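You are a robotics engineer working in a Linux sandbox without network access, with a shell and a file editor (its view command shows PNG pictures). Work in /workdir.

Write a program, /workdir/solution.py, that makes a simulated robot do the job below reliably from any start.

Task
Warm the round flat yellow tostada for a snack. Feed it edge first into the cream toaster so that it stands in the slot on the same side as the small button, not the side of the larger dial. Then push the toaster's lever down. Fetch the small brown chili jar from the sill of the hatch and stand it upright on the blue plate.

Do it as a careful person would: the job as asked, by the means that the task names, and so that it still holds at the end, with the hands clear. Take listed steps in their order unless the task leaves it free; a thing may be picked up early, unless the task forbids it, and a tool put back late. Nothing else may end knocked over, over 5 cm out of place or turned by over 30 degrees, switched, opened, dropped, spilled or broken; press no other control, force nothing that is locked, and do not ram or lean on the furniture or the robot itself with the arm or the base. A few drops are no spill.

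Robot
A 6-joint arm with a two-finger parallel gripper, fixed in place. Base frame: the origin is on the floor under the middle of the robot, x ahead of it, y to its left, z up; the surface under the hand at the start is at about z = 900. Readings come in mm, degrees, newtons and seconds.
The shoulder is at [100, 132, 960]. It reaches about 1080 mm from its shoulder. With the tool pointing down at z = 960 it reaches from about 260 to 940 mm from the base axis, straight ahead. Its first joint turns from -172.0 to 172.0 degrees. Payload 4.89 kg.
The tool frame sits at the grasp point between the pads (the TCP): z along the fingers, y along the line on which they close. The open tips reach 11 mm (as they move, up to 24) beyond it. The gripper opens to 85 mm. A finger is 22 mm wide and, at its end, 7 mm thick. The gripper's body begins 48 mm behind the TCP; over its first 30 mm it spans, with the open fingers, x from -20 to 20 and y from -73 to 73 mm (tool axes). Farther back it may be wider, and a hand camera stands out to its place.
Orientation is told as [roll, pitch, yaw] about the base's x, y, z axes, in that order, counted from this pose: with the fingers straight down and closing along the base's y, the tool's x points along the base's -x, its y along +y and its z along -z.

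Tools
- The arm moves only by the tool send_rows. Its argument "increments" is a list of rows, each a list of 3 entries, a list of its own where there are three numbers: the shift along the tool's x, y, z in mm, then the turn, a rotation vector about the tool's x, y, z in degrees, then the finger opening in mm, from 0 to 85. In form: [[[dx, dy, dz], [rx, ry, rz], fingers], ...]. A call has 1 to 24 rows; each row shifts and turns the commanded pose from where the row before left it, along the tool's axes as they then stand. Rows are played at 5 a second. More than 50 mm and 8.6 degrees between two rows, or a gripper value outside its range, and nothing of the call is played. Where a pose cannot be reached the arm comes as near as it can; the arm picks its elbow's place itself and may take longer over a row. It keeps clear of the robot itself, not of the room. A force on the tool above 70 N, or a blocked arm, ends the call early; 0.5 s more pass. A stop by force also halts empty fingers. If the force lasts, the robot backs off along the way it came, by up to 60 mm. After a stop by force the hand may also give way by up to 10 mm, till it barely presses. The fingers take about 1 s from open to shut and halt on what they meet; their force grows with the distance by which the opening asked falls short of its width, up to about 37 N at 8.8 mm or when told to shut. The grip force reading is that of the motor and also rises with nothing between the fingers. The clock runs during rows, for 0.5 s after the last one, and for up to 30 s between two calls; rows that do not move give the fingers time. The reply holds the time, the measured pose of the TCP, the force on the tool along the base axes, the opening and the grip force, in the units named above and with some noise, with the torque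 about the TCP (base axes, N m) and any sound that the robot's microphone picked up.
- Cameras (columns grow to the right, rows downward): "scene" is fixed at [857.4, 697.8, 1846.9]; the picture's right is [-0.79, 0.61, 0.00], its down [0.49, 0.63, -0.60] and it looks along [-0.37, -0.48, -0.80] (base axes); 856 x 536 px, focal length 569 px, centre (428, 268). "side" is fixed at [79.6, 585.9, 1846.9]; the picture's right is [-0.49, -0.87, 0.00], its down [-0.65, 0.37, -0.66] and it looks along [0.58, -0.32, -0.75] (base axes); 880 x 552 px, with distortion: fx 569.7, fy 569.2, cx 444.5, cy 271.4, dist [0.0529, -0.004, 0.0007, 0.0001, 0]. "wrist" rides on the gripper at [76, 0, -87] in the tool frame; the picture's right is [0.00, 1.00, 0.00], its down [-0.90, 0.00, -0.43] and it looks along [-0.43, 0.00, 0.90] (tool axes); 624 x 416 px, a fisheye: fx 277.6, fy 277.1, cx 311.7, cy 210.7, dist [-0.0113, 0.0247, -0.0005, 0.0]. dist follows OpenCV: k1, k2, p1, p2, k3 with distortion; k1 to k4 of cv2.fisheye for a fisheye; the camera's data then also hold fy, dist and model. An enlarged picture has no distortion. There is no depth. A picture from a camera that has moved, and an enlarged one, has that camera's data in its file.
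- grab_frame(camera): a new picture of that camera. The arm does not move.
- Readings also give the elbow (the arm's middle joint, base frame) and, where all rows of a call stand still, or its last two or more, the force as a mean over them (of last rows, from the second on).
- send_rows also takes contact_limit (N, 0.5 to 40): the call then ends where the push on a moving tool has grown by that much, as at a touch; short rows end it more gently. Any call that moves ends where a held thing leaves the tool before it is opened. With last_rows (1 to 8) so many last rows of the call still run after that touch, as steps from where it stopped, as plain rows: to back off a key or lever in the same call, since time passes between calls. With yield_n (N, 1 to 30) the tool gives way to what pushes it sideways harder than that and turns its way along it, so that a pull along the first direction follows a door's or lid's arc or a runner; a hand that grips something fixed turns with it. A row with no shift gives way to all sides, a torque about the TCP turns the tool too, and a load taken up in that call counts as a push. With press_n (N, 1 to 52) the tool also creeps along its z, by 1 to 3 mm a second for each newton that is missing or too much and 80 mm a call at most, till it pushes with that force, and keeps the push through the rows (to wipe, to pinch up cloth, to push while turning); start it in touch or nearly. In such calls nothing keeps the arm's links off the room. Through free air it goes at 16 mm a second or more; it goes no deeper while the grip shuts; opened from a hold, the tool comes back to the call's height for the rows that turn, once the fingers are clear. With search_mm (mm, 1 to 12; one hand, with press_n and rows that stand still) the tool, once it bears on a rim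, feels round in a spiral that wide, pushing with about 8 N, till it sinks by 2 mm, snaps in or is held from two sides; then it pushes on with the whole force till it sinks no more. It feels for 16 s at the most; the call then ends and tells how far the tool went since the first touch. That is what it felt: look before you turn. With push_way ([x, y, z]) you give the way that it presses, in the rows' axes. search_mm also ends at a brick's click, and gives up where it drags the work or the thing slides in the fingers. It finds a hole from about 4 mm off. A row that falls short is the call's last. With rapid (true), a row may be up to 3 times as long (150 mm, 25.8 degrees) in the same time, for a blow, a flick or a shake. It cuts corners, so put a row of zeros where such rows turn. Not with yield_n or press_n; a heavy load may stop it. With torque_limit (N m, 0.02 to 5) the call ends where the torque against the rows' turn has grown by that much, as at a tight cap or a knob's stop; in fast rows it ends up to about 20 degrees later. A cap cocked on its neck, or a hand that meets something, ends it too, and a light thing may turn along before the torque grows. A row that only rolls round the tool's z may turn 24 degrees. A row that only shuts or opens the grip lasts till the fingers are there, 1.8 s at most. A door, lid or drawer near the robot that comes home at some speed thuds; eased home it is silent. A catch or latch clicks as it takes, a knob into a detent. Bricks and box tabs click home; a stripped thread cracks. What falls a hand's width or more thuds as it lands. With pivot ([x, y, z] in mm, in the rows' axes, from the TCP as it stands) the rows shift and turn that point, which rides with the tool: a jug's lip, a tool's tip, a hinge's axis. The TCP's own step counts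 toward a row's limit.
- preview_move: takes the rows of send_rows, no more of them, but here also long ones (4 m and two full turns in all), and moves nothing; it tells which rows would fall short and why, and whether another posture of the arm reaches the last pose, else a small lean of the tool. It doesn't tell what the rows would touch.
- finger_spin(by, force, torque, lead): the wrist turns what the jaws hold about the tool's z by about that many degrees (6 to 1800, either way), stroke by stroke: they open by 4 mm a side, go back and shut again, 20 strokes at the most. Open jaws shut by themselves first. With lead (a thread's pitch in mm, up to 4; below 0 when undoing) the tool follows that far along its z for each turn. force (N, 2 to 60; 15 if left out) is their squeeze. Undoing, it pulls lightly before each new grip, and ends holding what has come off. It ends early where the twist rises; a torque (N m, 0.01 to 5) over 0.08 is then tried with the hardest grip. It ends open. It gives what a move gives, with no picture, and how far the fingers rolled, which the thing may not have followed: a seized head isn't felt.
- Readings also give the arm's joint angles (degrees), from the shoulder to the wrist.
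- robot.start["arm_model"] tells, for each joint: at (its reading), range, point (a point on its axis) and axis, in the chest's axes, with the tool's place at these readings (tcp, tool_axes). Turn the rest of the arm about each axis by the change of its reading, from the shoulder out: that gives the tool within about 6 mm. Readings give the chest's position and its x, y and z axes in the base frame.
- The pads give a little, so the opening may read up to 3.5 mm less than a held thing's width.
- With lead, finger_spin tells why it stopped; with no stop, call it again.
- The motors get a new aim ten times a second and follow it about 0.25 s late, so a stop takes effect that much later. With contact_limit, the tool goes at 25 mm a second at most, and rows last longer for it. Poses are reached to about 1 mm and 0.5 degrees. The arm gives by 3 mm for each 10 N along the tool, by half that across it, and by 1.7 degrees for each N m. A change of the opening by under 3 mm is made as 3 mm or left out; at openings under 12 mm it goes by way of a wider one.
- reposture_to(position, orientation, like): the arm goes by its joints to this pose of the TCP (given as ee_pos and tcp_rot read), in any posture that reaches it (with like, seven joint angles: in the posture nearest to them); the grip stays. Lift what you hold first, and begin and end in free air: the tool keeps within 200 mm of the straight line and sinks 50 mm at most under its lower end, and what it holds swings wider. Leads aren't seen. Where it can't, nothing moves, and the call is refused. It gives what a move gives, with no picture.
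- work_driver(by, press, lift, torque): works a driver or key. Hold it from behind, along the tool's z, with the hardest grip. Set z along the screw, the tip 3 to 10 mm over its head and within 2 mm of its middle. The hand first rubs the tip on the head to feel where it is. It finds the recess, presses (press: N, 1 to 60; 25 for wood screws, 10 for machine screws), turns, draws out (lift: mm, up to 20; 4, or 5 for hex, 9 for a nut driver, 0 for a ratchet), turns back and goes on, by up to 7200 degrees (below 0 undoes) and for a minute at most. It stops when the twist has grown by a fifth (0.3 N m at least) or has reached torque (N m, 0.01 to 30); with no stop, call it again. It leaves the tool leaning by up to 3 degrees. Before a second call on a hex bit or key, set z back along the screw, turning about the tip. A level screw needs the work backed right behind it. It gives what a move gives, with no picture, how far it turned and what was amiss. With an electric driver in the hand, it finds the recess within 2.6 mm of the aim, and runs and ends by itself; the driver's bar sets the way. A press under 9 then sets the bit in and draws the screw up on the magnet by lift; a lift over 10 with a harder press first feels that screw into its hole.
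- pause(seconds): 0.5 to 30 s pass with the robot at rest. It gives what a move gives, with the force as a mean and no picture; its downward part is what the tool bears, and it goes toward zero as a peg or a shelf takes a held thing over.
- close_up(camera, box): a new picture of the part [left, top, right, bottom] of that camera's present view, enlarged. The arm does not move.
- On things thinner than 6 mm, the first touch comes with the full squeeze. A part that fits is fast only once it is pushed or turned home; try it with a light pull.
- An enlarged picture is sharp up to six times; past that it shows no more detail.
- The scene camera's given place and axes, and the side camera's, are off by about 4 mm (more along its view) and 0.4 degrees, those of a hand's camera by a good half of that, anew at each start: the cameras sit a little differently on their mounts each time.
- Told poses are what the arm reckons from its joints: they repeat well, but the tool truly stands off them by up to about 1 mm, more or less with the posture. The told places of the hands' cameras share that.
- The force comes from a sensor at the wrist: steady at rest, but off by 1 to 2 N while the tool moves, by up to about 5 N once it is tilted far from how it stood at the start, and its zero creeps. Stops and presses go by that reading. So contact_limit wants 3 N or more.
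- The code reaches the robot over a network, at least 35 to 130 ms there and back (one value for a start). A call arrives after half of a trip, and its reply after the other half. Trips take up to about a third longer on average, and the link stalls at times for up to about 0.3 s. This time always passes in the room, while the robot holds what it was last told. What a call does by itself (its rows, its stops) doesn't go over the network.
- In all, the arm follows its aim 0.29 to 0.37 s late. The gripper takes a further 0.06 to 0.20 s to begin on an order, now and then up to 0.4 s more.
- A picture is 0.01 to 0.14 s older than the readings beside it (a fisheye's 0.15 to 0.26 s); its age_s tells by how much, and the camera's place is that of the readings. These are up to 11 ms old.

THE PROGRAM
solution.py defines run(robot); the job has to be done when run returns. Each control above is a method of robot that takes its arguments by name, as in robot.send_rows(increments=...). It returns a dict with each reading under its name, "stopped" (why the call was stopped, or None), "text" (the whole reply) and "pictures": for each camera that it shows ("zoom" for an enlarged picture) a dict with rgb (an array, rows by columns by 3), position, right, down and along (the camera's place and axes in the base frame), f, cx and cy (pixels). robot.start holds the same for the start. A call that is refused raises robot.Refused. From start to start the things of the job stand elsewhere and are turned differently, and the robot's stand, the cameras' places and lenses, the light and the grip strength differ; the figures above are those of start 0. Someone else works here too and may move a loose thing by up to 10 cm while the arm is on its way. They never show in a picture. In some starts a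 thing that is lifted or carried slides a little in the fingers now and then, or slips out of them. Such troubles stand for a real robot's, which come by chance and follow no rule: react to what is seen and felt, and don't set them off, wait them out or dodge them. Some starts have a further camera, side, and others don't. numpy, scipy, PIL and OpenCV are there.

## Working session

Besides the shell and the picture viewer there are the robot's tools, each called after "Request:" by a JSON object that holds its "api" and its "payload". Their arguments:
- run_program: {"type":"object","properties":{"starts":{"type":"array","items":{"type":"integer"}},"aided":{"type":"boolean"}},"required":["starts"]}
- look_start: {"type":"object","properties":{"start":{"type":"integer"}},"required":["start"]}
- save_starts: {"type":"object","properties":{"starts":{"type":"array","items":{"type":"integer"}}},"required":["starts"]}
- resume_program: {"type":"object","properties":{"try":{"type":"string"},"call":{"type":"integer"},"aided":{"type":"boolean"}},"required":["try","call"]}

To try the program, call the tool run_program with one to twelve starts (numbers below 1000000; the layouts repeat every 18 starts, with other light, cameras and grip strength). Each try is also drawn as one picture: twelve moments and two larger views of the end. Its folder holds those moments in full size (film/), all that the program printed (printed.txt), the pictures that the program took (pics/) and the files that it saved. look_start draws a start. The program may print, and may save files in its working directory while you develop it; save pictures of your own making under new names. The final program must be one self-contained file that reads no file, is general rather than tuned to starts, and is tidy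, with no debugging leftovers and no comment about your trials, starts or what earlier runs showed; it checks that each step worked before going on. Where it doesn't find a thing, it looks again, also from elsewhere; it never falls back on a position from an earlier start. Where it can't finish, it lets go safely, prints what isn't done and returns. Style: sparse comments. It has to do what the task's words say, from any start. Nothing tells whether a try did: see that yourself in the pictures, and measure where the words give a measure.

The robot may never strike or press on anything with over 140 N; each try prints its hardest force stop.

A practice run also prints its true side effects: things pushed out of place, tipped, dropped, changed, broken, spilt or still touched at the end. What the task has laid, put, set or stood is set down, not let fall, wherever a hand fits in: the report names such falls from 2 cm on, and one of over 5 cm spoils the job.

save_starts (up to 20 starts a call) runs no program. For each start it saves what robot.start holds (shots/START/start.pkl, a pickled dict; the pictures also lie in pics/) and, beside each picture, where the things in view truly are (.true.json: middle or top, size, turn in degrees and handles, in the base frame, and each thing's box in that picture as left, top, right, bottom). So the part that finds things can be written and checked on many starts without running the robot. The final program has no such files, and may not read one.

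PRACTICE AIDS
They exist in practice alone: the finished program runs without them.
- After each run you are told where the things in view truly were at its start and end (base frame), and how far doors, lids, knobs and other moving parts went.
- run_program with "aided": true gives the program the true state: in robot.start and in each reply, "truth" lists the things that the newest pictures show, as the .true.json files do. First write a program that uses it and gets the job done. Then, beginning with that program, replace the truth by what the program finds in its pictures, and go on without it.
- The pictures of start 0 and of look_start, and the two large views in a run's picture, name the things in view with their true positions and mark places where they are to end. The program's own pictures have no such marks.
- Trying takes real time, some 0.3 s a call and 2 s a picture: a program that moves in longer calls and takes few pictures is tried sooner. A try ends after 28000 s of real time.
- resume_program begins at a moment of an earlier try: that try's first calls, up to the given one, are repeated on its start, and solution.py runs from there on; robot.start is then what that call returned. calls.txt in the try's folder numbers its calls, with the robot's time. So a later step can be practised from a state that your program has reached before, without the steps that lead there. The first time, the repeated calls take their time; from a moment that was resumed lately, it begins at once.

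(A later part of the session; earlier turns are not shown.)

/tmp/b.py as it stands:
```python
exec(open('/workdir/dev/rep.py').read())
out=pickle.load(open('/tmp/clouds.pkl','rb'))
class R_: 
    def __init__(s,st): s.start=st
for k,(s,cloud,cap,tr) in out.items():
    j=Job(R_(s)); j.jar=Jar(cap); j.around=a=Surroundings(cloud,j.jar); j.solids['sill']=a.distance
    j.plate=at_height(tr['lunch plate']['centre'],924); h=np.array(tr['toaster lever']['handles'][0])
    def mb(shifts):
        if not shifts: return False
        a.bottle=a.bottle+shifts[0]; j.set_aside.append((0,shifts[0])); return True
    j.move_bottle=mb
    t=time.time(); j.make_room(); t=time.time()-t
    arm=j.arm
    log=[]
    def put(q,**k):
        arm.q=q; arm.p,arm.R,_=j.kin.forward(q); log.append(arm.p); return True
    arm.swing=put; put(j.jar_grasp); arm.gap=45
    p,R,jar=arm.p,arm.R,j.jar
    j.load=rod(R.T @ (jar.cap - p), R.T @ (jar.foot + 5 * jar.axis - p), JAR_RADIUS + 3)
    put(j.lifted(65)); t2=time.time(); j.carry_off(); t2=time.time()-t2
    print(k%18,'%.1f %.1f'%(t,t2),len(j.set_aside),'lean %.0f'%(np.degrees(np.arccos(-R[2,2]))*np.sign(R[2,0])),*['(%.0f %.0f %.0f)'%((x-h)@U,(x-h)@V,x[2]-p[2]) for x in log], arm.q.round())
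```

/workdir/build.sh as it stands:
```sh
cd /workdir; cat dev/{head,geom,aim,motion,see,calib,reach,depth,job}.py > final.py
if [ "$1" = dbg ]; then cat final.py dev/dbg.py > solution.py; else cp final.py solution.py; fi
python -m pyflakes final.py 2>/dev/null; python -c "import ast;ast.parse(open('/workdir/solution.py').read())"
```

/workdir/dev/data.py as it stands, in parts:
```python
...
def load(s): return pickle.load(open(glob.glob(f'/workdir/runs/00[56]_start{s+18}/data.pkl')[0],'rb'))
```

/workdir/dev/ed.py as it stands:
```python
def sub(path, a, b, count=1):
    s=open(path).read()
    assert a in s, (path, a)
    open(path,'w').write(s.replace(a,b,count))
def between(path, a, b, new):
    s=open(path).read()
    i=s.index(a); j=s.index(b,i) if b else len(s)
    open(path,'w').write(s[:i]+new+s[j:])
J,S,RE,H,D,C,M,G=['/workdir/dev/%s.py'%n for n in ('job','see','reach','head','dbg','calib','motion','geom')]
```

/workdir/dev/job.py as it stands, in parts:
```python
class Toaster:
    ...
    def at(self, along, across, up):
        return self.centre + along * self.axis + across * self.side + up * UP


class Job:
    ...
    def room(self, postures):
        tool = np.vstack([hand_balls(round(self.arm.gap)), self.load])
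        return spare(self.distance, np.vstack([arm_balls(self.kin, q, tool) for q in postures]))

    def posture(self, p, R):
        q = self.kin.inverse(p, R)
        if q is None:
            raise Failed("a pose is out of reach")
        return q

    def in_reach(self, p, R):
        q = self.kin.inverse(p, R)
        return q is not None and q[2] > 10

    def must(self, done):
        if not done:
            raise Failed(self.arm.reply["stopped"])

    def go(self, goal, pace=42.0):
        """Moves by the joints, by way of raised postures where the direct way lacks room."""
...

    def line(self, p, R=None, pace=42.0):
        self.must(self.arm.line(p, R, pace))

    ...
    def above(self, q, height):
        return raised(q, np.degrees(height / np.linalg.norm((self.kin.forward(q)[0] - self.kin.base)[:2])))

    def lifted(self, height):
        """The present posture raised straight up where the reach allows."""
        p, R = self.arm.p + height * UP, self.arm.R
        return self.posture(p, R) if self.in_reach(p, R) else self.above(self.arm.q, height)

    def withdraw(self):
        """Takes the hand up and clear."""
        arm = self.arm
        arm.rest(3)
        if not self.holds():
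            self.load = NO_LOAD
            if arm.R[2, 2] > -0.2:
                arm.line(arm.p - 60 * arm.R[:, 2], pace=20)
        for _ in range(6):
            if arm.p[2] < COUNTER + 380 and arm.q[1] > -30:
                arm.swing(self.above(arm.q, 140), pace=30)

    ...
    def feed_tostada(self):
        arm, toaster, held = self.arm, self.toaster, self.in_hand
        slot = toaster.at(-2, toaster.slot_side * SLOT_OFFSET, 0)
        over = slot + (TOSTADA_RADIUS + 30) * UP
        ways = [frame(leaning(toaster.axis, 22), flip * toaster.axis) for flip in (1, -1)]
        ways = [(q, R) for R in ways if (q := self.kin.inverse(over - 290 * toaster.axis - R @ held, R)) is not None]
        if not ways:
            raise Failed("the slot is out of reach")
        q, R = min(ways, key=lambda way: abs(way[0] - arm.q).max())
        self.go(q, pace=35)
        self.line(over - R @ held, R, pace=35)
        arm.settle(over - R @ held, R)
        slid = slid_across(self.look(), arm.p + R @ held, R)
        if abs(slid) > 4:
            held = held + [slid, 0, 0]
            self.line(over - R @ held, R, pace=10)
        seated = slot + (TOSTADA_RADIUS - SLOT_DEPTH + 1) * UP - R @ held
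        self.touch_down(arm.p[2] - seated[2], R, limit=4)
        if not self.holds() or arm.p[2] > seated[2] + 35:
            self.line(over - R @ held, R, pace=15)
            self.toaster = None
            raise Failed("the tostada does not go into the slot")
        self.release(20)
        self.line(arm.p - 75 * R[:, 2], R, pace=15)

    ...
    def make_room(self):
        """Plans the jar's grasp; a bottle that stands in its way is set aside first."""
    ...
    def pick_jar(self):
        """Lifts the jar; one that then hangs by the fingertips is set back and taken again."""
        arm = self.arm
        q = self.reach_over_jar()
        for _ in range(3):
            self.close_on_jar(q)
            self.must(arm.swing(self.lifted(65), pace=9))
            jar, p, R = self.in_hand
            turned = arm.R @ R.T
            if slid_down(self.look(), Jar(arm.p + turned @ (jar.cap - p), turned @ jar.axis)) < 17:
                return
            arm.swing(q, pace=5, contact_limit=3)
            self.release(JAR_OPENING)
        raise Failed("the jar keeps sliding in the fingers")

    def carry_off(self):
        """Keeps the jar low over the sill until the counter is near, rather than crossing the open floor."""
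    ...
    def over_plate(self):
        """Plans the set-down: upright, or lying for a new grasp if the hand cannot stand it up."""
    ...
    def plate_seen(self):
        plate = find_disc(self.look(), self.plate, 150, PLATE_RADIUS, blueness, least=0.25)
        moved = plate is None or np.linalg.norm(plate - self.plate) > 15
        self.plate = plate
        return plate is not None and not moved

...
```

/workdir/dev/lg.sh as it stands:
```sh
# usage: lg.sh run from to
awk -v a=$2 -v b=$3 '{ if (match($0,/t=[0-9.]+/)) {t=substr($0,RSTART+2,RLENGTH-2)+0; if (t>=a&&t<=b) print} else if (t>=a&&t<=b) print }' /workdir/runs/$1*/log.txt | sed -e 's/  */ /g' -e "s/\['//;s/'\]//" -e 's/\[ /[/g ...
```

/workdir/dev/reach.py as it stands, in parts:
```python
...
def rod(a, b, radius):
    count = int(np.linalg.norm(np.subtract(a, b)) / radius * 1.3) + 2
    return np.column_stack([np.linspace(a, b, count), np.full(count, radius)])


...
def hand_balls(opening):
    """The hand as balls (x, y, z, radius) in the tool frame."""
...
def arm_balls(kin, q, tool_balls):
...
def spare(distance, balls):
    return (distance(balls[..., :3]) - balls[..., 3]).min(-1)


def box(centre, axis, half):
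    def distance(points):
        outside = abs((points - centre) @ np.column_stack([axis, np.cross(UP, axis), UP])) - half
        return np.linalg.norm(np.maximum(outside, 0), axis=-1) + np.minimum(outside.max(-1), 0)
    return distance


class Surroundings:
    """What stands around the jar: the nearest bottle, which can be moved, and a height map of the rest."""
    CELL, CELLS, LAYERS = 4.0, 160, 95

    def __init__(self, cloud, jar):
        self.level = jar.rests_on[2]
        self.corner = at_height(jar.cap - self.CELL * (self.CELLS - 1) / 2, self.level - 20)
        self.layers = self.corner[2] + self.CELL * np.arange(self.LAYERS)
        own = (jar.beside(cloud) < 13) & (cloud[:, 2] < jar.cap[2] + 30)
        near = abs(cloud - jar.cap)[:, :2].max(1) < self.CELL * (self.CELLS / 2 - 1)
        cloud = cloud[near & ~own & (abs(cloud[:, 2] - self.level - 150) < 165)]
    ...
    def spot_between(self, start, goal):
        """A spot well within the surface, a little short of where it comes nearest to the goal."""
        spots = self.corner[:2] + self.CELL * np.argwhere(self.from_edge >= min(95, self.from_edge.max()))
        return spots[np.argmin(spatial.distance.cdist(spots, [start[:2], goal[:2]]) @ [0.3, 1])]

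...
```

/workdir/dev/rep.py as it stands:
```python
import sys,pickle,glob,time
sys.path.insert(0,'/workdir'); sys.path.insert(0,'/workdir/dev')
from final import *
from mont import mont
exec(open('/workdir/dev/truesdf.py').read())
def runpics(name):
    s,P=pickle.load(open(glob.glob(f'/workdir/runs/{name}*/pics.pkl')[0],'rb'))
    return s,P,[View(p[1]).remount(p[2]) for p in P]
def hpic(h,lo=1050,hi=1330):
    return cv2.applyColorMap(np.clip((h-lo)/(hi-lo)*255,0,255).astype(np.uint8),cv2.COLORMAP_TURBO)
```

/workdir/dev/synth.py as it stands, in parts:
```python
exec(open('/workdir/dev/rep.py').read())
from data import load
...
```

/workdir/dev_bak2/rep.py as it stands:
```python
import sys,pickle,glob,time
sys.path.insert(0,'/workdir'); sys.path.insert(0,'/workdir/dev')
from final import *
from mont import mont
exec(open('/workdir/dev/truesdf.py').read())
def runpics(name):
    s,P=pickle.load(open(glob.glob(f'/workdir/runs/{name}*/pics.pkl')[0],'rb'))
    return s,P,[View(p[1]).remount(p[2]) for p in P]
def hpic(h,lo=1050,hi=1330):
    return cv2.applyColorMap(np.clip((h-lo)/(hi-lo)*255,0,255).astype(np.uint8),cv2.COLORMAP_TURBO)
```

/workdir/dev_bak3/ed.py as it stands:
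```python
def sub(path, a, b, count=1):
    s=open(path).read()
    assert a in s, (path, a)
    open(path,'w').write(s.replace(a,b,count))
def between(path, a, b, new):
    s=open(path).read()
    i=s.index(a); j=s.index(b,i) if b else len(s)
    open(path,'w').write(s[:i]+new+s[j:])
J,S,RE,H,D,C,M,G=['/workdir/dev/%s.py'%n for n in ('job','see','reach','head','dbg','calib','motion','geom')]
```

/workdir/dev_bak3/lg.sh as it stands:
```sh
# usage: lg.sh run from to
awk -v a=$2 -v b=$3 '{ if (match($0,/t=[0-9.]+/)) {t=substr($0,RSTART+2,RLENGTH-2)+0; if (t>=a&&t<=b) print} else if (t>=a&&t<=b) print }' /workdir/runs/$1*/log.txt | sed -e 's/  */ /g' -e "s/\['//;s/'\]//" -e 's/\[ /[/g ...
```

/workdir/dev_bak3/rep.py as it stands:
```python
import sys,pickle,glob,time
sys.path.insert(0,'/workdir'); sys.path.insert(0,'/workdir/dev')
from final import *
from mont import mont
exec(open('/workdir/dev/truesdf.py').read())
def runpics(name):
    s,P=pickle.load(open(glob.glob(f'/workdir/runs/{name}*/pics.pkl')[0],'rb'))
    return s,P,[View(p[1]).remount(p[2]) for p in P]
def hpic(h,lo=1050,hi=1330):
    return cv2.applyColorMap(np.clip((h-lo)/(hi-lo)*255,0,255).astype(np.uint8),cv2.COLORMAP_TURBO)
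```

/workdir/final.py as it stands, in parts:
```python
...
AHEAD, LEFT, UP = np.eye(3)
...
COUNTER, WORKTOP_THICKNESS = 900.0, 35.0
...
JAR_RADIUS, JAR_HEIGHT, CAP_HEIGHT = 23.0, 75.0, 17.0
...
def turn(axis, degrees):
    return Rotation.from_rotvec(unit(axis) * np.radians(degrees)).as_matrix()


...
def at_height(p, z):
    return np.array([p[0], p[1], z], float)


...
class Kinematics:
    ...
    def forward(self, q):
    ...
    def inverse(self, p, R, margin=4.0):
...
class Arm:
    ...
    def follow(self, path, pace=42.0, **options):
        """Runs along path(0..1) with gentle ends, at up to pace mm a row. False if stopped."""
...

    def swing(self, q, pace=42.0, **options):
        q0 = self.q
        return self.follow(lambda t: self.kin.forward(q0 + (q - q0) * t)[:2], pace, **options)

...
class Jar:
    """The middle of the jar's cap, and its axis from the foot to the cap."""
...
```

```bash
cd /workdir && python3 - <<'E'
s=open('/tmp/b.py').read()
s=s.replace("    j=Job(R_(s))","    if k%18 not in (15,17,2,7): continue\n    j=Job(R_(s))")
s=s.replace("t2=time.time(); j.carry_off()","""spot=a.spot_between(arm.p,j.plate)
    for rise in (0,50,100,150):
        e=j.kin.inverse(at_height(spot,arm.p[2]+rise),arm.R)
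        print('  ',rise,None if e is None else np.array([j.room([q]) for q in np.linspace(j.lifted(rise),e,12)]).round())
    print('  head',np.degrees(np.arctan2(R[1,2],R[0,2])).round())
    t2=time.time(); j.carry_off()""")
exec(s)
E
```

```text
   0 None
   50 None
   100 None
   150 None
  head 111.0
15 2.7 0.0 1 lean -20 (339 710 0) (339 710 65) (297 712 178) [ 42.  35.  27.  78.  71. -68.]
   0 None
   50 None
   100 None
   150 None
  head 104.0
17 0.6 0.0 0 lean -35 (415 610 0) (415 609 65) (377 618 177) [ 32.  42.  22.  84.  57. -68.]
   0 None
   50 None
   100 None
   150 None
  head 129.0
2 0.7 0.0 0 lean 45 (341 626 0) (327 630 60) (290 640 170) [30. 42. 21. 67. 46. 78.]
   0 [  5.  10.  -8. -31. -44. -56. -32.  -5.  -3.  -7.   0.  12.]
   50 None
   100 None
   150 None
  head 108.0
7 1.5 0.0 1 lean -40 (401 734 0) (388 734 62) (353 735 174) [ 43.  46.  20.  98.  54. -59.]
```

```bash
cd /workdir && cat > /tmp/e.py <<'E'
exec(open('/workdir/dev/ed.py').read())
between(J,"    def carry_off(self):","    def over_plate(self):",'''    def carry_off(self):
        """Keeps the jar low over the sill until the counter is near, rather than crossing the open floor."""
        arm = self.arm
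        spot = self.around.spot_between(arm.p, self.plate)
        rises = range(0, 151, 25) if self.around.level > COUNTER + 120 else ()
        for rise, yaw in itertools.product(rises, (0, -30, 30, -60, 60)):
            start, end = self.lifted(rise), self.kin.inverse(at_height(spot, arm.p[2] + rise), turn(UP, yaw) @ arm.R)
            if end is not None and end[2] > 15 and abs(end - start).max() < 100:
                room = np.array([self.room([q]) for q in np.linspace(start, end, 24)])
                if np.all(room > np.minimum(room[0] - 1 + np.arange(24), 13)):
                    return self.must((rise == 0 or arm.swing(start, pace=25)) and arm.swing(end, pace=30))
        self.must(arm.swing(self.above(arm.q, 120), pace=30))

''')
E
python3 /tmp/e.py && bash build.sh dbg; python3 /tmp/b.py | cut -c1-120
```

```text
9 0.9 0.0 1 lean 45 (480 655 0) (468 658 61) (462 659 85) (376 446 86) [17. 42. 35. 82. 44. 92.]
10 0.5 0.0 0 lean 40 (470 672 0) (457 674 62) (457 674 87) (376 474 87) [ 20.  39.  40.  91.  50. 102.]
11 0.8 0.0 1 lean -35 (466 613 0) (453 614 63) (447 615 88) (378 387 88) [ 21.  42.  38. 112.  67. -35.]
12 0.6 0.0 1 lean -35 (457 599 0) (444 601 63) (438 602 87) (386 361 88) [ 18.  49.  24.  99.  61. -49.]
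13 0.6 0.0 1 lean 45 (482 615 0) (470 617 62) (465 619 86) (378 411 87) [ 18.  43.  39. 107.  48. 120.]
14 0.9 0.1 0 lean -35 (313 708 0) (313 708 65) (313 708 190) (374 457 190) [ 20.  27.  43. 100.  71. -29.]
15 2.6 0.0 1 lean -20 (339 710 0) (339 710 65) (297 712 178) [ 42.  35.  27.  78.  71. -68.]
16 0.6 0.0 1 lean 45 (477 628 0) (465 630 62) (459 631 86) (378 413 87) [ 18.  44.  38. 106.  48. 120.]
17 0.6 0.0 0 lean -35 (415 610 0) (415 609 65) (408 611 89) (375 369 90) [ 16.  38.  41. 100.  61. -52.]
0 0.9 0.0 0 lean -35 (340 646 0) (340 646 65) (340 646 90) (379 417 90) [ 23.  32.  53. 116.  73. -25.]
1 0.6 0.0 0 lean -20 (475 600 0) (461 602 63) (461 602 88) (373 388 88) [ 16.  33.  44.  95.  74. -45.]
2 0.7 0.0 0 lean 45 (341 626 0) (327 630 60) (313 633 107) (378 355 110) [ 17.  42.  38. 113.  59. 136.]
3 0.5 0.0 0 lean -45 (462 750 0) (449 751 61) (449 751 87) (380 518 87) [ 22.  39.  42.  91.  44. -81.]
4 0.7 0.0 0 lean -15 (451 618 0) (437 620 63) (437 620 88) (369 420 88) [ 20.  33.  43.  93.  81. -31.]
5 0.4 0.0 0 lean -35 (494 618 0) (481 620 63) (481 620 88) (375 422 88) [ 19.  34.  49. 106.  59. -55.]
6 0.6 0.0 0 lean 20 (476 602 0) (462 605 63) (455 607 87) (377 393 88) [ 16.  38.  35.  85.  71. 115.]
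7 1.6 0.1 1 lean -40 (401 734 0) (388 734 62) (342 735 202) (376 445 212) [ 31.  42.  23. 106.  81. -15.]
8 0.9 0.0 0 lean -35 (321 476 0) (321 476 65) (377 417 65) [ 25.  31.  59. 124.  81. -13.]
```

Request:
{"api": "run_program", "payload": {"starts": [50,47,55,39], "aided": true}}

```text
start 50: the program ran to its end; ended at 193 s after 116 calls; force stops 0; side effects: none; picture: runs/020_start50/film.png
truly, at the start (base frame, mm): dry tostada middle [566.0, -243.0, 902.0], turned 61.0 degrees; toaster lever middle [849.0, -42.0, 1026.0], slid to -0.0 (shut 0.0, open 76.0); chili jar middle [487.0, 599.0, 1107.0], turned -45.0 degrees; lunch plate middle [612.0, 105.0, 912.0], turned -107.0 degrees
truly, at the end (base frame, mm): dry tostada middle [856.0, 5.0, 999.0], turned -13.0 degrees; toaster lever middle [849.0, -42.0, 951.0], slid to 75.5 (shut 0.0, open 76.0); chili jar middle [612.0, 103.0, 942.0], turned -40.0 degrees; lunch plate middle [612.0, 105.0, 912.0], turned -107.0 degrees
truly, parts that move: toaster lever slides from 0 (shut) to 76 (open) mm: -0 at the start, -0 to 76 on the way, 75.5 at the end; toaster browning dial turns from 0 (shut) to 250 (open) degrees: 100 at the start, 100 to 100 on the way, 100 at the end; toaster cancel button slides from 0 (shut) to 2 (open) mm: -0 at the start, -0 to -0 on the way, -0 at the end; top school drawer slides from 0 (shut) to 400 (open) mm: 0 at the start, 0 to 0 on the way, 0 at the end; top baking drawer slides from 0 (shut) to 400 (open) mm: 0 at the start, 0 to 0 on the way, 0 at the end
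[stada slid [ 4. -0.  6.] +8s dz319] make_room@120 room 20; push_lever@147 ; sd 2/1 pick_jar@164 45.3 h14 l40; carry_off@169 (384.0 456.1 308.0); place_jar@187 (-1.4 -1.4 30.0);

start 47: the program ran to its end; ended at 219 s after 121 calls; force stops 0; side effects: none; picture: runs/020_start47/film.png
truly, at the start (base frame, mm): dry tostada middle [644.0, -122.0, 902.0], turned -153.0 degrees; toaster lever middle [885.0, 64.0, 1026.0], slid to -0.0 (shut 0.0, open 76.0); chili jar middle [696.0, 742.0, 1107.0], turned -146.0 degrees; lunch plate middle [657.0, 193.0, 912.0], turned 149.0 degrees
truly, at the end (base frame, mm): dry tostada middle [890.0, 110.0, 998.0], turned -121.0 degrees; toaster lever middle [885.0, 64.0, 951.0], slid to 75.4 (shut 0.0, open 76.0); chili jar middle [657.0, 192.0, 942.0], turned -136.0 degrees; lunch plate middle [657.0, 193.0, 912.0], turned 149.0 degrees
truly, parts that move: toaster lever slides from 0 (shut) to 76 (open) mm: -0 at the start, -0 to 76 on the way, 75.4 at the end; toaster browning dial turns from 0 (shut) to 250 (open) degrees: 100 at the start, 100 to 100 on the way, 100 at the end; toaster cancel button slides from 0 (shut) to 2 (open) mm: -0 at the start, -0 to -0 on the way, -0 at the end; top school drawer slides from 0 (shut) to 400 (open) mm: 0 at the start, 0 to 0 on the way, 0 at the end; top baking drawer slides from 0 (shut) to 400 (open) mm: 0 at the start, 0 to 0 on the way, 0 at the end
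move_bottle@152 [-37. -10.   0.]; make_room@152 room 22; push_lever@169 ; sd 4/2 pick_jar@189 44.4 h26 l35; carry_off@194 (384.0 385.4 205.0); [i jar slid [ 3. -0.  5.] +16s dz-122] place_jar@212 (-0.7 -0.7 30.0);

start 55: the program ran to its end; ended at 195 s after 120 calls; force stops 0; side effects: none; picture: runs/020_start55/film.png
truly, at the start (base frame, mm): dry tostada middle [450.0, -71.0, 902.0], turned -134.0 degrees; toaster lever middle [849.0, -42.0, 1026.0], slid to -0.0 (shut 0.0, open 76.0); chili jar middle [677.0, 636.0, 1107.0], turned -28.0 degrees; lunch plate middle [622.0, 103.0, 912.0], turned 54.0 degrees
truly, at the end (base frame, mm): dry tostada middle [852.0, 0.0, 999.0], turned -161.0 degrees; toaster lever middle [849.0, -42.0, 951.0], slid to 75.5 (shut 0.0, open 76.0); chili jar middle [623.0, 100.0, 942.0], turned -35.0 degrees; lunch plate middle [622.0, 103.0, 912.0], turned 54.0 degrees; plastic cup middle [873.0, 286.0, 1140.0], turned 135.0 degrees
truly, parts that move: toaster lever slides from 0 (shut) to 76 (open) mm: -0 at the start, -0 to 76 on the way, 75.5 at the end; toaster cancel button slides from 0 (shut) to 2 (open) mm: -0 at the start, -0 to -0 on the way, -0 at the end; toaster browning dial turns from 0 (shut) to 250 (open) degrees: 100 at the start, 100 to 100 on the way, 100 at the end; top baking drawer slides from 0 (shut) to 400 (open) mm: 0 at the start, 0 to 0 on the way, 0 at the end; top school drawer slides from 0 (shut) to 400 (open) mm: 0 at the start, 0 to 0 on the way, 0 at the end
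make_room@127 room 23; push_lever@153 ; sd 2/-1 pick_jar@170 44.9 h22 l20; carry_off@174 (374.1 392.4 208.0); [i jar slid [ 4. -1.  7.] +15s dz-119] place_jar@191 (-1.4 -2.8 30.0);

start 39: the program ran to its end; ended at 293 s after 170 calls; force stops 0; side effects: none; picture: runs/020_start39/film.png
truly, at the start (base frame, mm): dry tostada middle [682.0, -276.0, 902.0], turned -127.0 degrees; left toaster slot top [851.0, 71.0, 1020.0], turned 45.0 degrees; toaster lever middle [849.0, 29.0, 1026.0], slid to -0.0 (shut 0.0, open 76.0); chili jar middle [560.0, 802.0, 1107.0], turned 32.0 degrees; lunch plate middle [617.0, 201.0, 912.0], turned -51.0 degrees
truly, at the end (base frame, mm): dry tostada middle [852.0, 62.0, 1071.0], turned -99.0 degrees; left toaster slot top [851.0, 71.0, 1020.0], turned 45.0 degrees; toaster lever middle [849.0, 29.0, 1026.0], slid to -0.0 (shut 0.0, open 76.0); chili jar middle [613.0, 198.0, 942.0], turned 15.0 degrees; lunch plate middle [617.0, 201.0, 912.0], turned -51.0 degrees
truly, parts that move: toaster lever slides from 0 (shut) to 76 (open) mm: -0 at the start, -0 to 75.5 on the way, -0 at the end; toaster browning dial turns from 0 (shut) to 250 (open) degrees: 100 at the start, 100 to 100 on the way, 100 at the end; toaster cancel button slides from 0 (shut) to 2 (open) mm: -0 at the start, -0 to -0 on the way, -0 at the end; top school drawer slides from 0 (shut) to 400 (open) mm: 0 at the start, 0 to 0 on the way, 0 at the end; top baking drawer slides from 0 (shut) to 400 (open) mm: 0 at the start, 0 to 0 on the way, 0 at the end
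[stada slid [ 4. -0.  5.] +12s dz321] make_room@118 room 26; push_lever@149 ; sd 0/1 pick_jar@169 44.5 h29 l50; carry_off@174 (383.3 517.6 204.0); !place_jar@179 stopped in row 11: the held thing left the tool; the co; !survey@201 the jar is not seen from above; make_room@241 room 16; sd 4/0 pick_jar@267 44.8 h24 l30; carry_off@269 (235.5 307.6 54.0); place_jar@286 (-4.9 0.7 30.0);
```

```bash
cd /workdir && bash dev/lg.sh 020_start39 170 295 2 | cut -c1-150 | awk '{ if ($0 ~ /t=/) { sub(/F=\[[^]]*\] /,""); } print }' | awk 'NR%2==1 || $0 !~ /t=/'
```

```text
 carry_off t=170.8 p=[549.8 793.3 1201.5] gap=44.5/42 [551 795 1192]/4 
carry_off@174 (383.3 517.6 204.0)
 place_jar t=178.7 p=[705 260.7 1188.3] gap=0.0/1 stopped in row 11: the held thing left the tool; the[730 332 937]/0 
!place_jar@179 stopped in row 11: the held thing left the tool; the commanded pose is now the measured one
 [] t=180.1 p=[705 260.8 1188.2] gap=0.0/34 [730 332 937]/0 
 [] t=186.5 p=[429.6 624.6 1403.5] gap=68.4/0 [730 332 937]/0 
 survey t=189.4 p=[436.1 539 1402.8] gap=68.4/0 [730 332 937]/0 
 survey t=192.1 p=[498.3 583 1403.5] gap=68.4/0 [730 332 937]/0 
 survey t=194.8 p=[430.5 625.1 1403.9] gap=68.4/0 [730 332 937]/0 
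 survey t=197.5 p=[361.9 667.2 1403.6] gap=68.4/0 [730 332 937]/0 
 survey t=200.2 p=[351.4 592.3 1403.4] gap=68.4/0 [730 332 937]/0 
!survey@201 the jar is not seen from above
 survey t=206.7 p=[569.5 248.7 1404.9] gap=68.4/0 [730 332 937]/0 
 survey t=211.7 p=[513.3 -63.7 1413.2] gap=68.4/0 [730 332 937]/0 
 survey t=217.8 p=[662.8 69.1 1386.1] gap=68.4/0 [730 332 937]/0 
 survey t=229.1 p=[563.7 215.3 1224.4] gap=68.4/0 [730 332 937]/0 
 survey t=231.8 p=[640.6 220.2 1224.2] gap=68.4/0 [730 332 937]/0 
 survey t=234.5 p=[603.9 292.3 1224.3] gap=68.4/0 [730 332 937]/0 
 survey t=237.2 p=[568.7 363.4 1224.6] gap=68.4/0 [730 332 937]/0 
 survey t=239.9 p=[519.1 304.7 1224.5] gap=68.4/0 [730 332 937]/0 
survey@241 (1.8 0.1 0.2)
make_room@241 room 16
 pick_jar t=254.2 p=[716.7 331.8 1103.6] gap=68.4/0 [730 332 937]/0 
 pick_jar t=257.2 p=[730.7 333.1 999 ] gap=68.4/0 [730 332 937]/0 
 pick_jar t=262.9 p=[729.2 333.1 950.9] gap=44.8/42 [730 333 938]/0 
 pick_jar t=266.7 p=[729.5 332.7 1015.7] gap=44.8/42 [730 332 1002]/0 
pick_jar@267 44.8 h24 l30
 carry_off t=268.8 p=[711.8 329.1 1130 ] gap=44.8/41 [714 329 1117]/9 
carry_off@269 (235.5 307.6 54.0)
 place_jar t=271.6 p=[553.9 143.4 1162.9] gap=44.8/41 [554 143 1150]/0 
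 place_jar t=275.4 p=[612.3 198 1001.5] gap=44.8/41 [613 198 988]/0 
 place_jar t=281.0 p=[613 198.7 955.7] gap=44.8/41 stopped in row 19: the force on the tool changed by[613 198 943]/0 
 place_jar t=284.3 p=[601.2 188.4 1031.7] gap=68.4/0 [613 198 942]/0 
place_jar@286 (-4.9 0.7 30.0)
tidy_up@287 
 [] t=291.0 p=[482.4 156.3 1279.4] gap=68.4/0 [613 198 942]/0 
```

View /workdir/runs/020_start39/film.png

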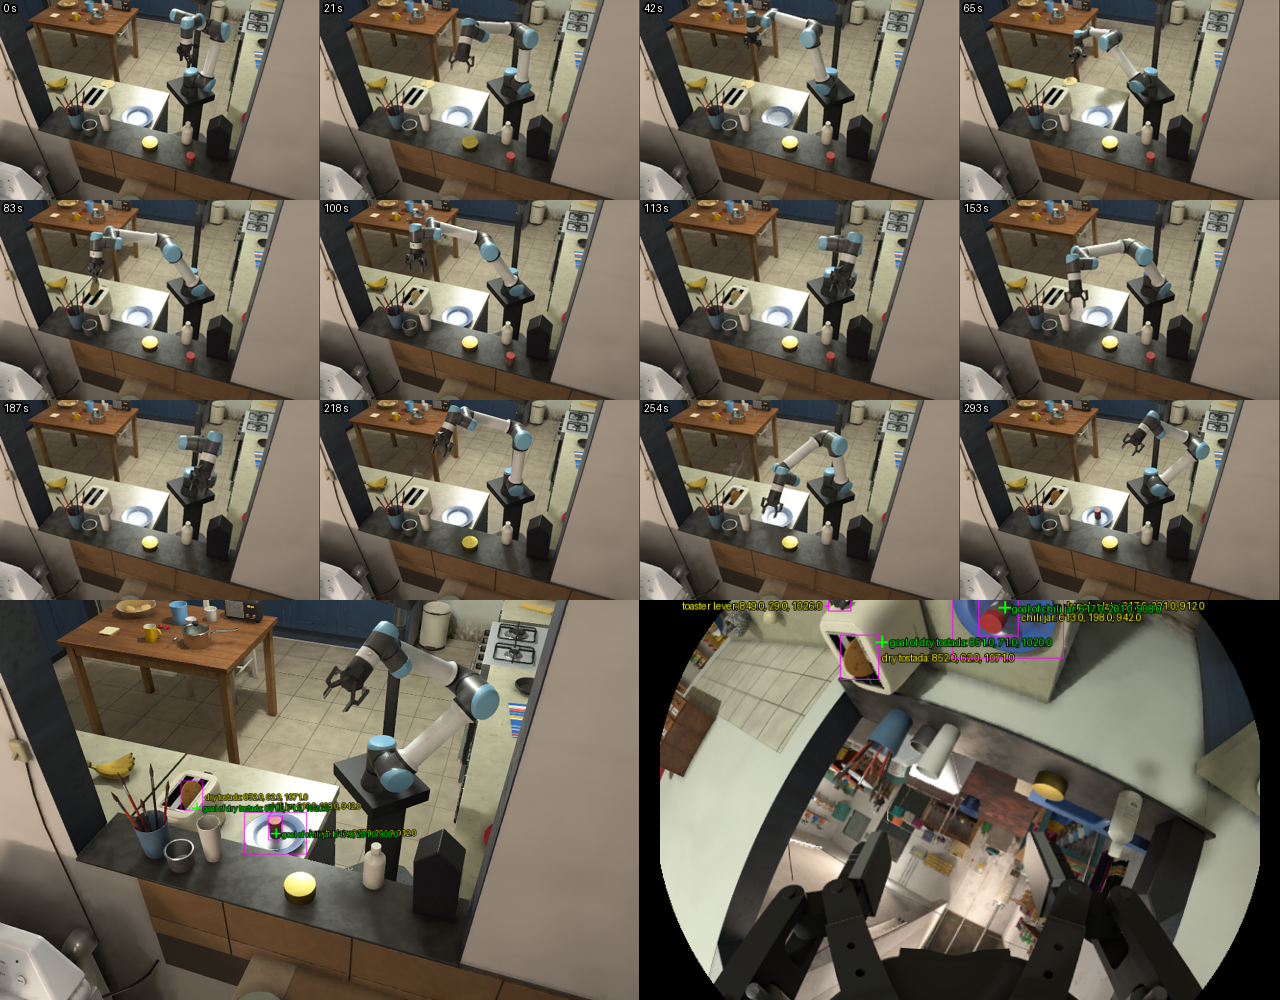

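```bash
cd /workdir && cat > /tmp/c.py <<'E'
exec(open('/workdir/dev/rep.py').read())
out=pickle.load(open('/tmp/clouds.pkl','rb'))
class R_: 
    def __init__(s,st): s.start=st
im=np.full((620,760,3),255,np.uint8)
def px(u,v): return (int(850-v),int(530-u*0.75-0))
cv2.rectangle(im,px(280,850),px(505,100),(200,200,200),-1); cv2.rectangle(im,px(-275,420),px(280,100),(180,220,220),-1)
for k,(s,cloud,cap,tr) in out.items():
    j=Job(R_(s)); j.jar=Jar(cap); t=time.time(); j.around=a=Surroundings(cloud,j.jar); t=time.time()-t; j.solids['sill']=a.distance
    j.plate=at_height(tr['lunch plate']['centre'],924); h=np.array(tr['toaster lever']['handles'][0]); h[2]=1063
    T=Toaster(h + 148.5 * U + 27 * UP, U); j.toaster=T
    j.solids["toaster"] = box(T.at(-10, 0, -95), U, (150, 85, 95))
    j.solids["counter"] = box(at_height(h + 725 * U, 0), U, (1000, 2000, 924))
    def mb(shifts):
        if not shifts: return False
        a.bottle=a.bottle+shifts[0]; j.set_aside.append((0,shifts[0])); return True
    j.move_bottle=mb
    j.make_room()
    arm=j.arm; log=[]; cups=[]
    def cup(P):
        r=np.linalg.norm((P-h-368*U-215*V)[...,:2],axis=-1)-42; z=P[...,2]-1212
        return np.hypot(np.maximum(r,0),np.maximum(z,0))+np.minimum(np.maximum(r,z),0)
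    def note(q):
        arm.q=q; arm.p,arm.R,_=j.kin.forward(q); log.append(arm.p)
        cups.append(spare(cup,arm_balls(j.kin,q,np.vstack([hand_balls(45),j.load]))))
    def put(q,*a,**k):
        for x in np.linspace(arm.q,q,12): note(x)
        return True
    def line(p,R=None,*a,**k):
        R=arm.R if R is None else R; p0,R0=arm.p,arm.R; spin=Rotation.from_matrix(R@R0.T).as_rotvec()
        for t in np.linspace(0,1,12): note(j.kin.inverse(p0+(p-p0)*t,Rotation.from_rotvec(spin*t).as_matrix()@R0))
        return True
    arm.swing=put; arm.line=line; note(j.jar_grasp); arm.gap=45
    p,R,jar=arm.p,arm.R,j.jar; j.in_hand=jar,p,R
    j.load=rod(R.T @ (jar.cap - p), R.T @ (jar.foot + 5 * jar.axis - p), JAR_RADIUS + 3)
    put(j.lifted(65)); j.carry_off(); n=len(log); q,R2,_=j.over_plate(); j.go(q)
    L=np.array([((x-h)@U,(x-h)@V,x[2]) for x in log])
    off=L[L[:,0]<280]
    print(k%18,'%.1f'%t,'via',L[n-1].round(),'max v %.0f'%off[:,1].max(),'end',L[-1].round(),'cup %.0f'%min(cups))
    cv2.polylines(im,[np.int32([px(u,v) for u,v,z in L])],False,tuple(int(c) for c in np.random.randint(0,200,3)),1)
cv2.imwrite('/tmp/a.png',im[100:])
E
sed -i 's/CELL, CELLS, LAYERS = 4.0, 160, 95/CELL, CELLS, LAYERS = 4.0, 200, 95/' dev/reach.py; bash build.sh dbg; python3 /tmp/c.py
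```

```text
9 0.7 via [ 376.  344. 1201.] max v 295 end [ -58.  201. 1131.] cup 23
10 0.6 via [ 376.  474. 1204.] max v 316 end [-160.  260. 1142.] cup 61
11 0.7 via [ 378.  353. 1209.] max v 279 end [ -38.  208. 1153.] cup 38
12 0.5 via [ 378.  336. 1208.] max v 272 end [   4.  192. 1153.] cup 24
13 0.6 via [ 378.  411. 1202.] max v 264 end [-165.  226. 1131.] cup 32
14 0.6 via [ 374.  372. 1322.] max v 278 end [ -41.  238. 1165.] cup 51
15 0.6 via [ 297.  712. 1301.] max v 528 end [  -8.  224. 1178.] cup 156
16 0.6 via [ 375.  399. 1202.] max v 324 end [  -6.  235. 1131.] cup 61
17 0.5 via [ 375.  369. 1209.] max v 299 end [  -7.  212. 1153.] cup 51
0 0.6 via [ 374.  423. 1208.] max v 325 end [ -66.  291. 1153.] cup 76
1 0.5 via [ 373.  354. 1210.] max v 285 end [  10.  235. 1178.] cup 27
2 0.6 via [ 378.  338. 1201.] max v 268 end [  -4.  181. 1131.] cup 20
3 0.5 via [ 374.  427. 1203.] max v 290 end [  18.  181. 1131.] cup 15
4 0.6 via [ 369.  420. 1211.] max v 345 end [ -20.  304. 1182.] cup 80
5 0.6 via [ 375.  383. 1205.] max v 299 end [  -9.  241. 1153.] cup 29
6 0.7 via [ 377.  393. 1212.] max v 297 end [ -55.  234. 1178.] cup 40
7 0.6 via [ 373.  403. 1328.] max v 278 end [ -18.  249. 1142.] cup 60
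8 0.6 via [ 372.  417. 1184.] max v 415 end [ -61.  415. 1153.] cup 103
```

View /tmp/a.png

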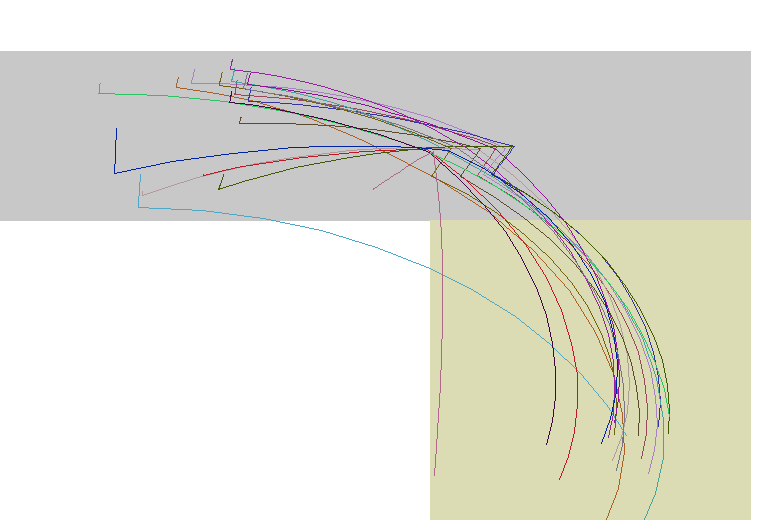

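```bash
cd /workdir && cat > /tmp/e.py <<'E'
exec(open('/workdir/dev/ed.py').read())
between(J,"    def lifted(self, height):","    def withdraw(self):",'''    def lifted(self, q, height):
        """The posture raised straight up where the reach allows."""
        p, R, _ = self.kin.forward(q)
        return self.posture(p + height * UP, R) if self.in_reach(p + height * UP, R) else self.above(q, height)

''')
sub(J,"self.lifted(65)","self.lifted(arm.q, 65)")
between(J,"    def carry_off(self):","    def over_plate(self):",'''    def carry_off(self):
        """Keeps the jar low over the sill until the counter is near, rather than crossing the open floor."""
        arm, around = self.arm, self.around
        spot = at_height(around.spot_between(arm.p, self.plate), arm.p[2])
        goals = [self.posture(spot, R) for yaw in (0, -30, 30, -60, 60) if self.in_reach(spot, R := turn(UP, yaw) @ arm.R)]
        self.jar = self.around = None
        for rise, goal in itertools.product(range(0, 151, 25), goals if around.level > COUNTER + 120 else ()):
            start, end = self.lifted(arm.q, rise), self.lifted(goal, rise)
            room = np.array([self.room([q]) for q in np.linspace(start, end, 24)])
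            if abs(end - start).max() < 100 and np.all(room > np.minimum(room[0] - 1 + np.arange(24), 13)):
                return self.must((rise == 0 or arm.swing(start, pace=25)) and arm.swing(end, pace=30))
        self.must(arm.swing(self.above(arm.q, 120), pace=30))

''')
sub(J,'''    def line(self, p, R=None, pace=42.0):''','''    def go_straight(self, goal, pace):
        """Like go, but keeps the tool on a straight line where reach and room allow."""
        path = self.arm.straight(*self.kin.forward(goal)[:2])
        postures = [self.kin.inverse(*path(share)) for share in np.linspace(0, 1, 24)]
        if all(q is not None for q in postures) and abs(np.diff(postures, axis=0)).max() < 15 and self.room(postures) > 12:
            self.must(self.arm.follow(path, pace))
        else:
            self.go(goal, pace)

    def line(self, p, R=None, pace=42.0):''')
sub(J,'''            self.go(q, pace=35)
            if self.plate_seen():''','''            self.go_straight(q, pace=35)
            if self.plate_seen():''')
between(M,"    def line(self, p, R=None","    def swing(",'''    def straight(self, p, R):
        p0, R0 = self.p, self.R
        spin = Rotation.from_matrix(R @ R0.T).as_rotvec()
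        return lambda t: (p0 + (p - p0) * t, Rotation.from_rotvec(spin * t).as_matrix() @ R0)

    def line(self, p, R=None, pace=42.0, **options):
        return self.follow(self.straight(p, self.R if R is None else R), pace, **options)

''')
s=open('/tmp/c.py').read()
s=s.replace("arm.line=line;","arm.follow=lambda path,pace:[note(j.kin.inverse(*path(t))) for t in np.linspace(0,1,20)];").replace("j.lifted(65)","j.lifted(arm.q,65)").replace("j.go(q)","j.go_straight(q,35)")
open('/tmp/c.py','w').write(s)
E
python3 /tmp/e.py && bash build.sh dbg; python3 /tmp/c.py
```

```text
9 0.7 via [ 370.  348. 1200.] max v 300 end [ -37.  166. 1131.] cup 12
10 0.5 via [ 376.  474. 1205.] max v 429 end [-160.  260. 1142.] cup 113
11 0.6 via [ 378.  353. 1209.] max v 315 end [ -38.  208. 1153.] cup 33
12 0.5 via [ 378.  336. 1208.] max v 298 end [   4.  192. 1153.] cup 12
13 0.7 via [ 378.  411. 1202.] max v 372 end [-165.  226. 1131.] cup 66
14 0.6 via [ 374.  372. 1322.] max v 337 end [ -41.  238. 1165.] cup 83
15 0.7 via [ 339.  400. 1308.] max v 368 end [ -28.  247. 1178.] cup 113
16 0.7 via [ 375.  398. 1202.] max v 355 end [  -6.  235. 1131.] cup 51
17 0.6 via [ 375.  369. 1209.] max v 328 end [  -7.  212. 1153.] cup 40
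0 0.7 via [ 374.  423. 1208.] max v 388 end [ -66.  291. 1153.] cup 103
1 0.6 via [ 373.  354. 1210.] max v 323 end [  10.  235. 1178.] cup 37
2 0.6 via [ 378.  338. 1201.] max v 297 end [  -4.  181. 1131.] cup 12
3 0.5 via [ 374.  428. 1203.] max v 350 end [  18.  181. 1131.] cup 48
4 0.6 via [ 369.  420. 1211.] max v 390 end [ -20.  304. 1182.] cup 103
5 0.6 via [ 375.  383. 1205.] max v 346 end [  -9.  241. 1153.] cup 51
6 0.6 via [ 377.  393. 1211.] max v 351 end [ -55.  234. 1178.] cup 67
7 0.5 via [ 328.  421. 1318.] max v 394 end [ -18.  249. 1142.] cup 132
8 0.6 via [ 372.  417. 1184.] max v 417 end [ -61.  415. 1153.] cup 103
```

```bash
cd /workdir && sed -i 's/@ \[0.3, 1\])/@ [0.38, 1])/' dev/reach.py && bash build.sh dbg; python3 /tmp/c.py | awk '{printf "%s: %s/%s cup %s; ", $1, $(NF-8), $(NF-7), $NF}'; python3 /tmp/c.py | grep -oE "max v [0-9]+" | tr '\n' ' '
```

```text
9: v/318 cup 22; 10: max/v cup 137; 11: v/336 cup 55; 12: v/337 cup 49; 13: max/v cup 91; 14: v/357 cup 104; 15: v/390 cup 131; 16: v/372 cup 66; 17: v/332 cup 46; 0: v/401 cup 117; 1: v/346 cup 61; 2: v/313 cup 36; 3: v/350 cup 48; 4: v/394 cup 107; 5: v/362 cup 67; 6: v/381 cup 101; 7: v/398 cup 119; 8: v/425 cup 114; max v 318 max v 456 max v 336 max v 337 max v 399 max v 357 max v 390 max v 372 max v 332 max v 401 max v 346 max v 313 max v 350 max v 394 max v 362 max v 381 max v 398 max v 425 
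```

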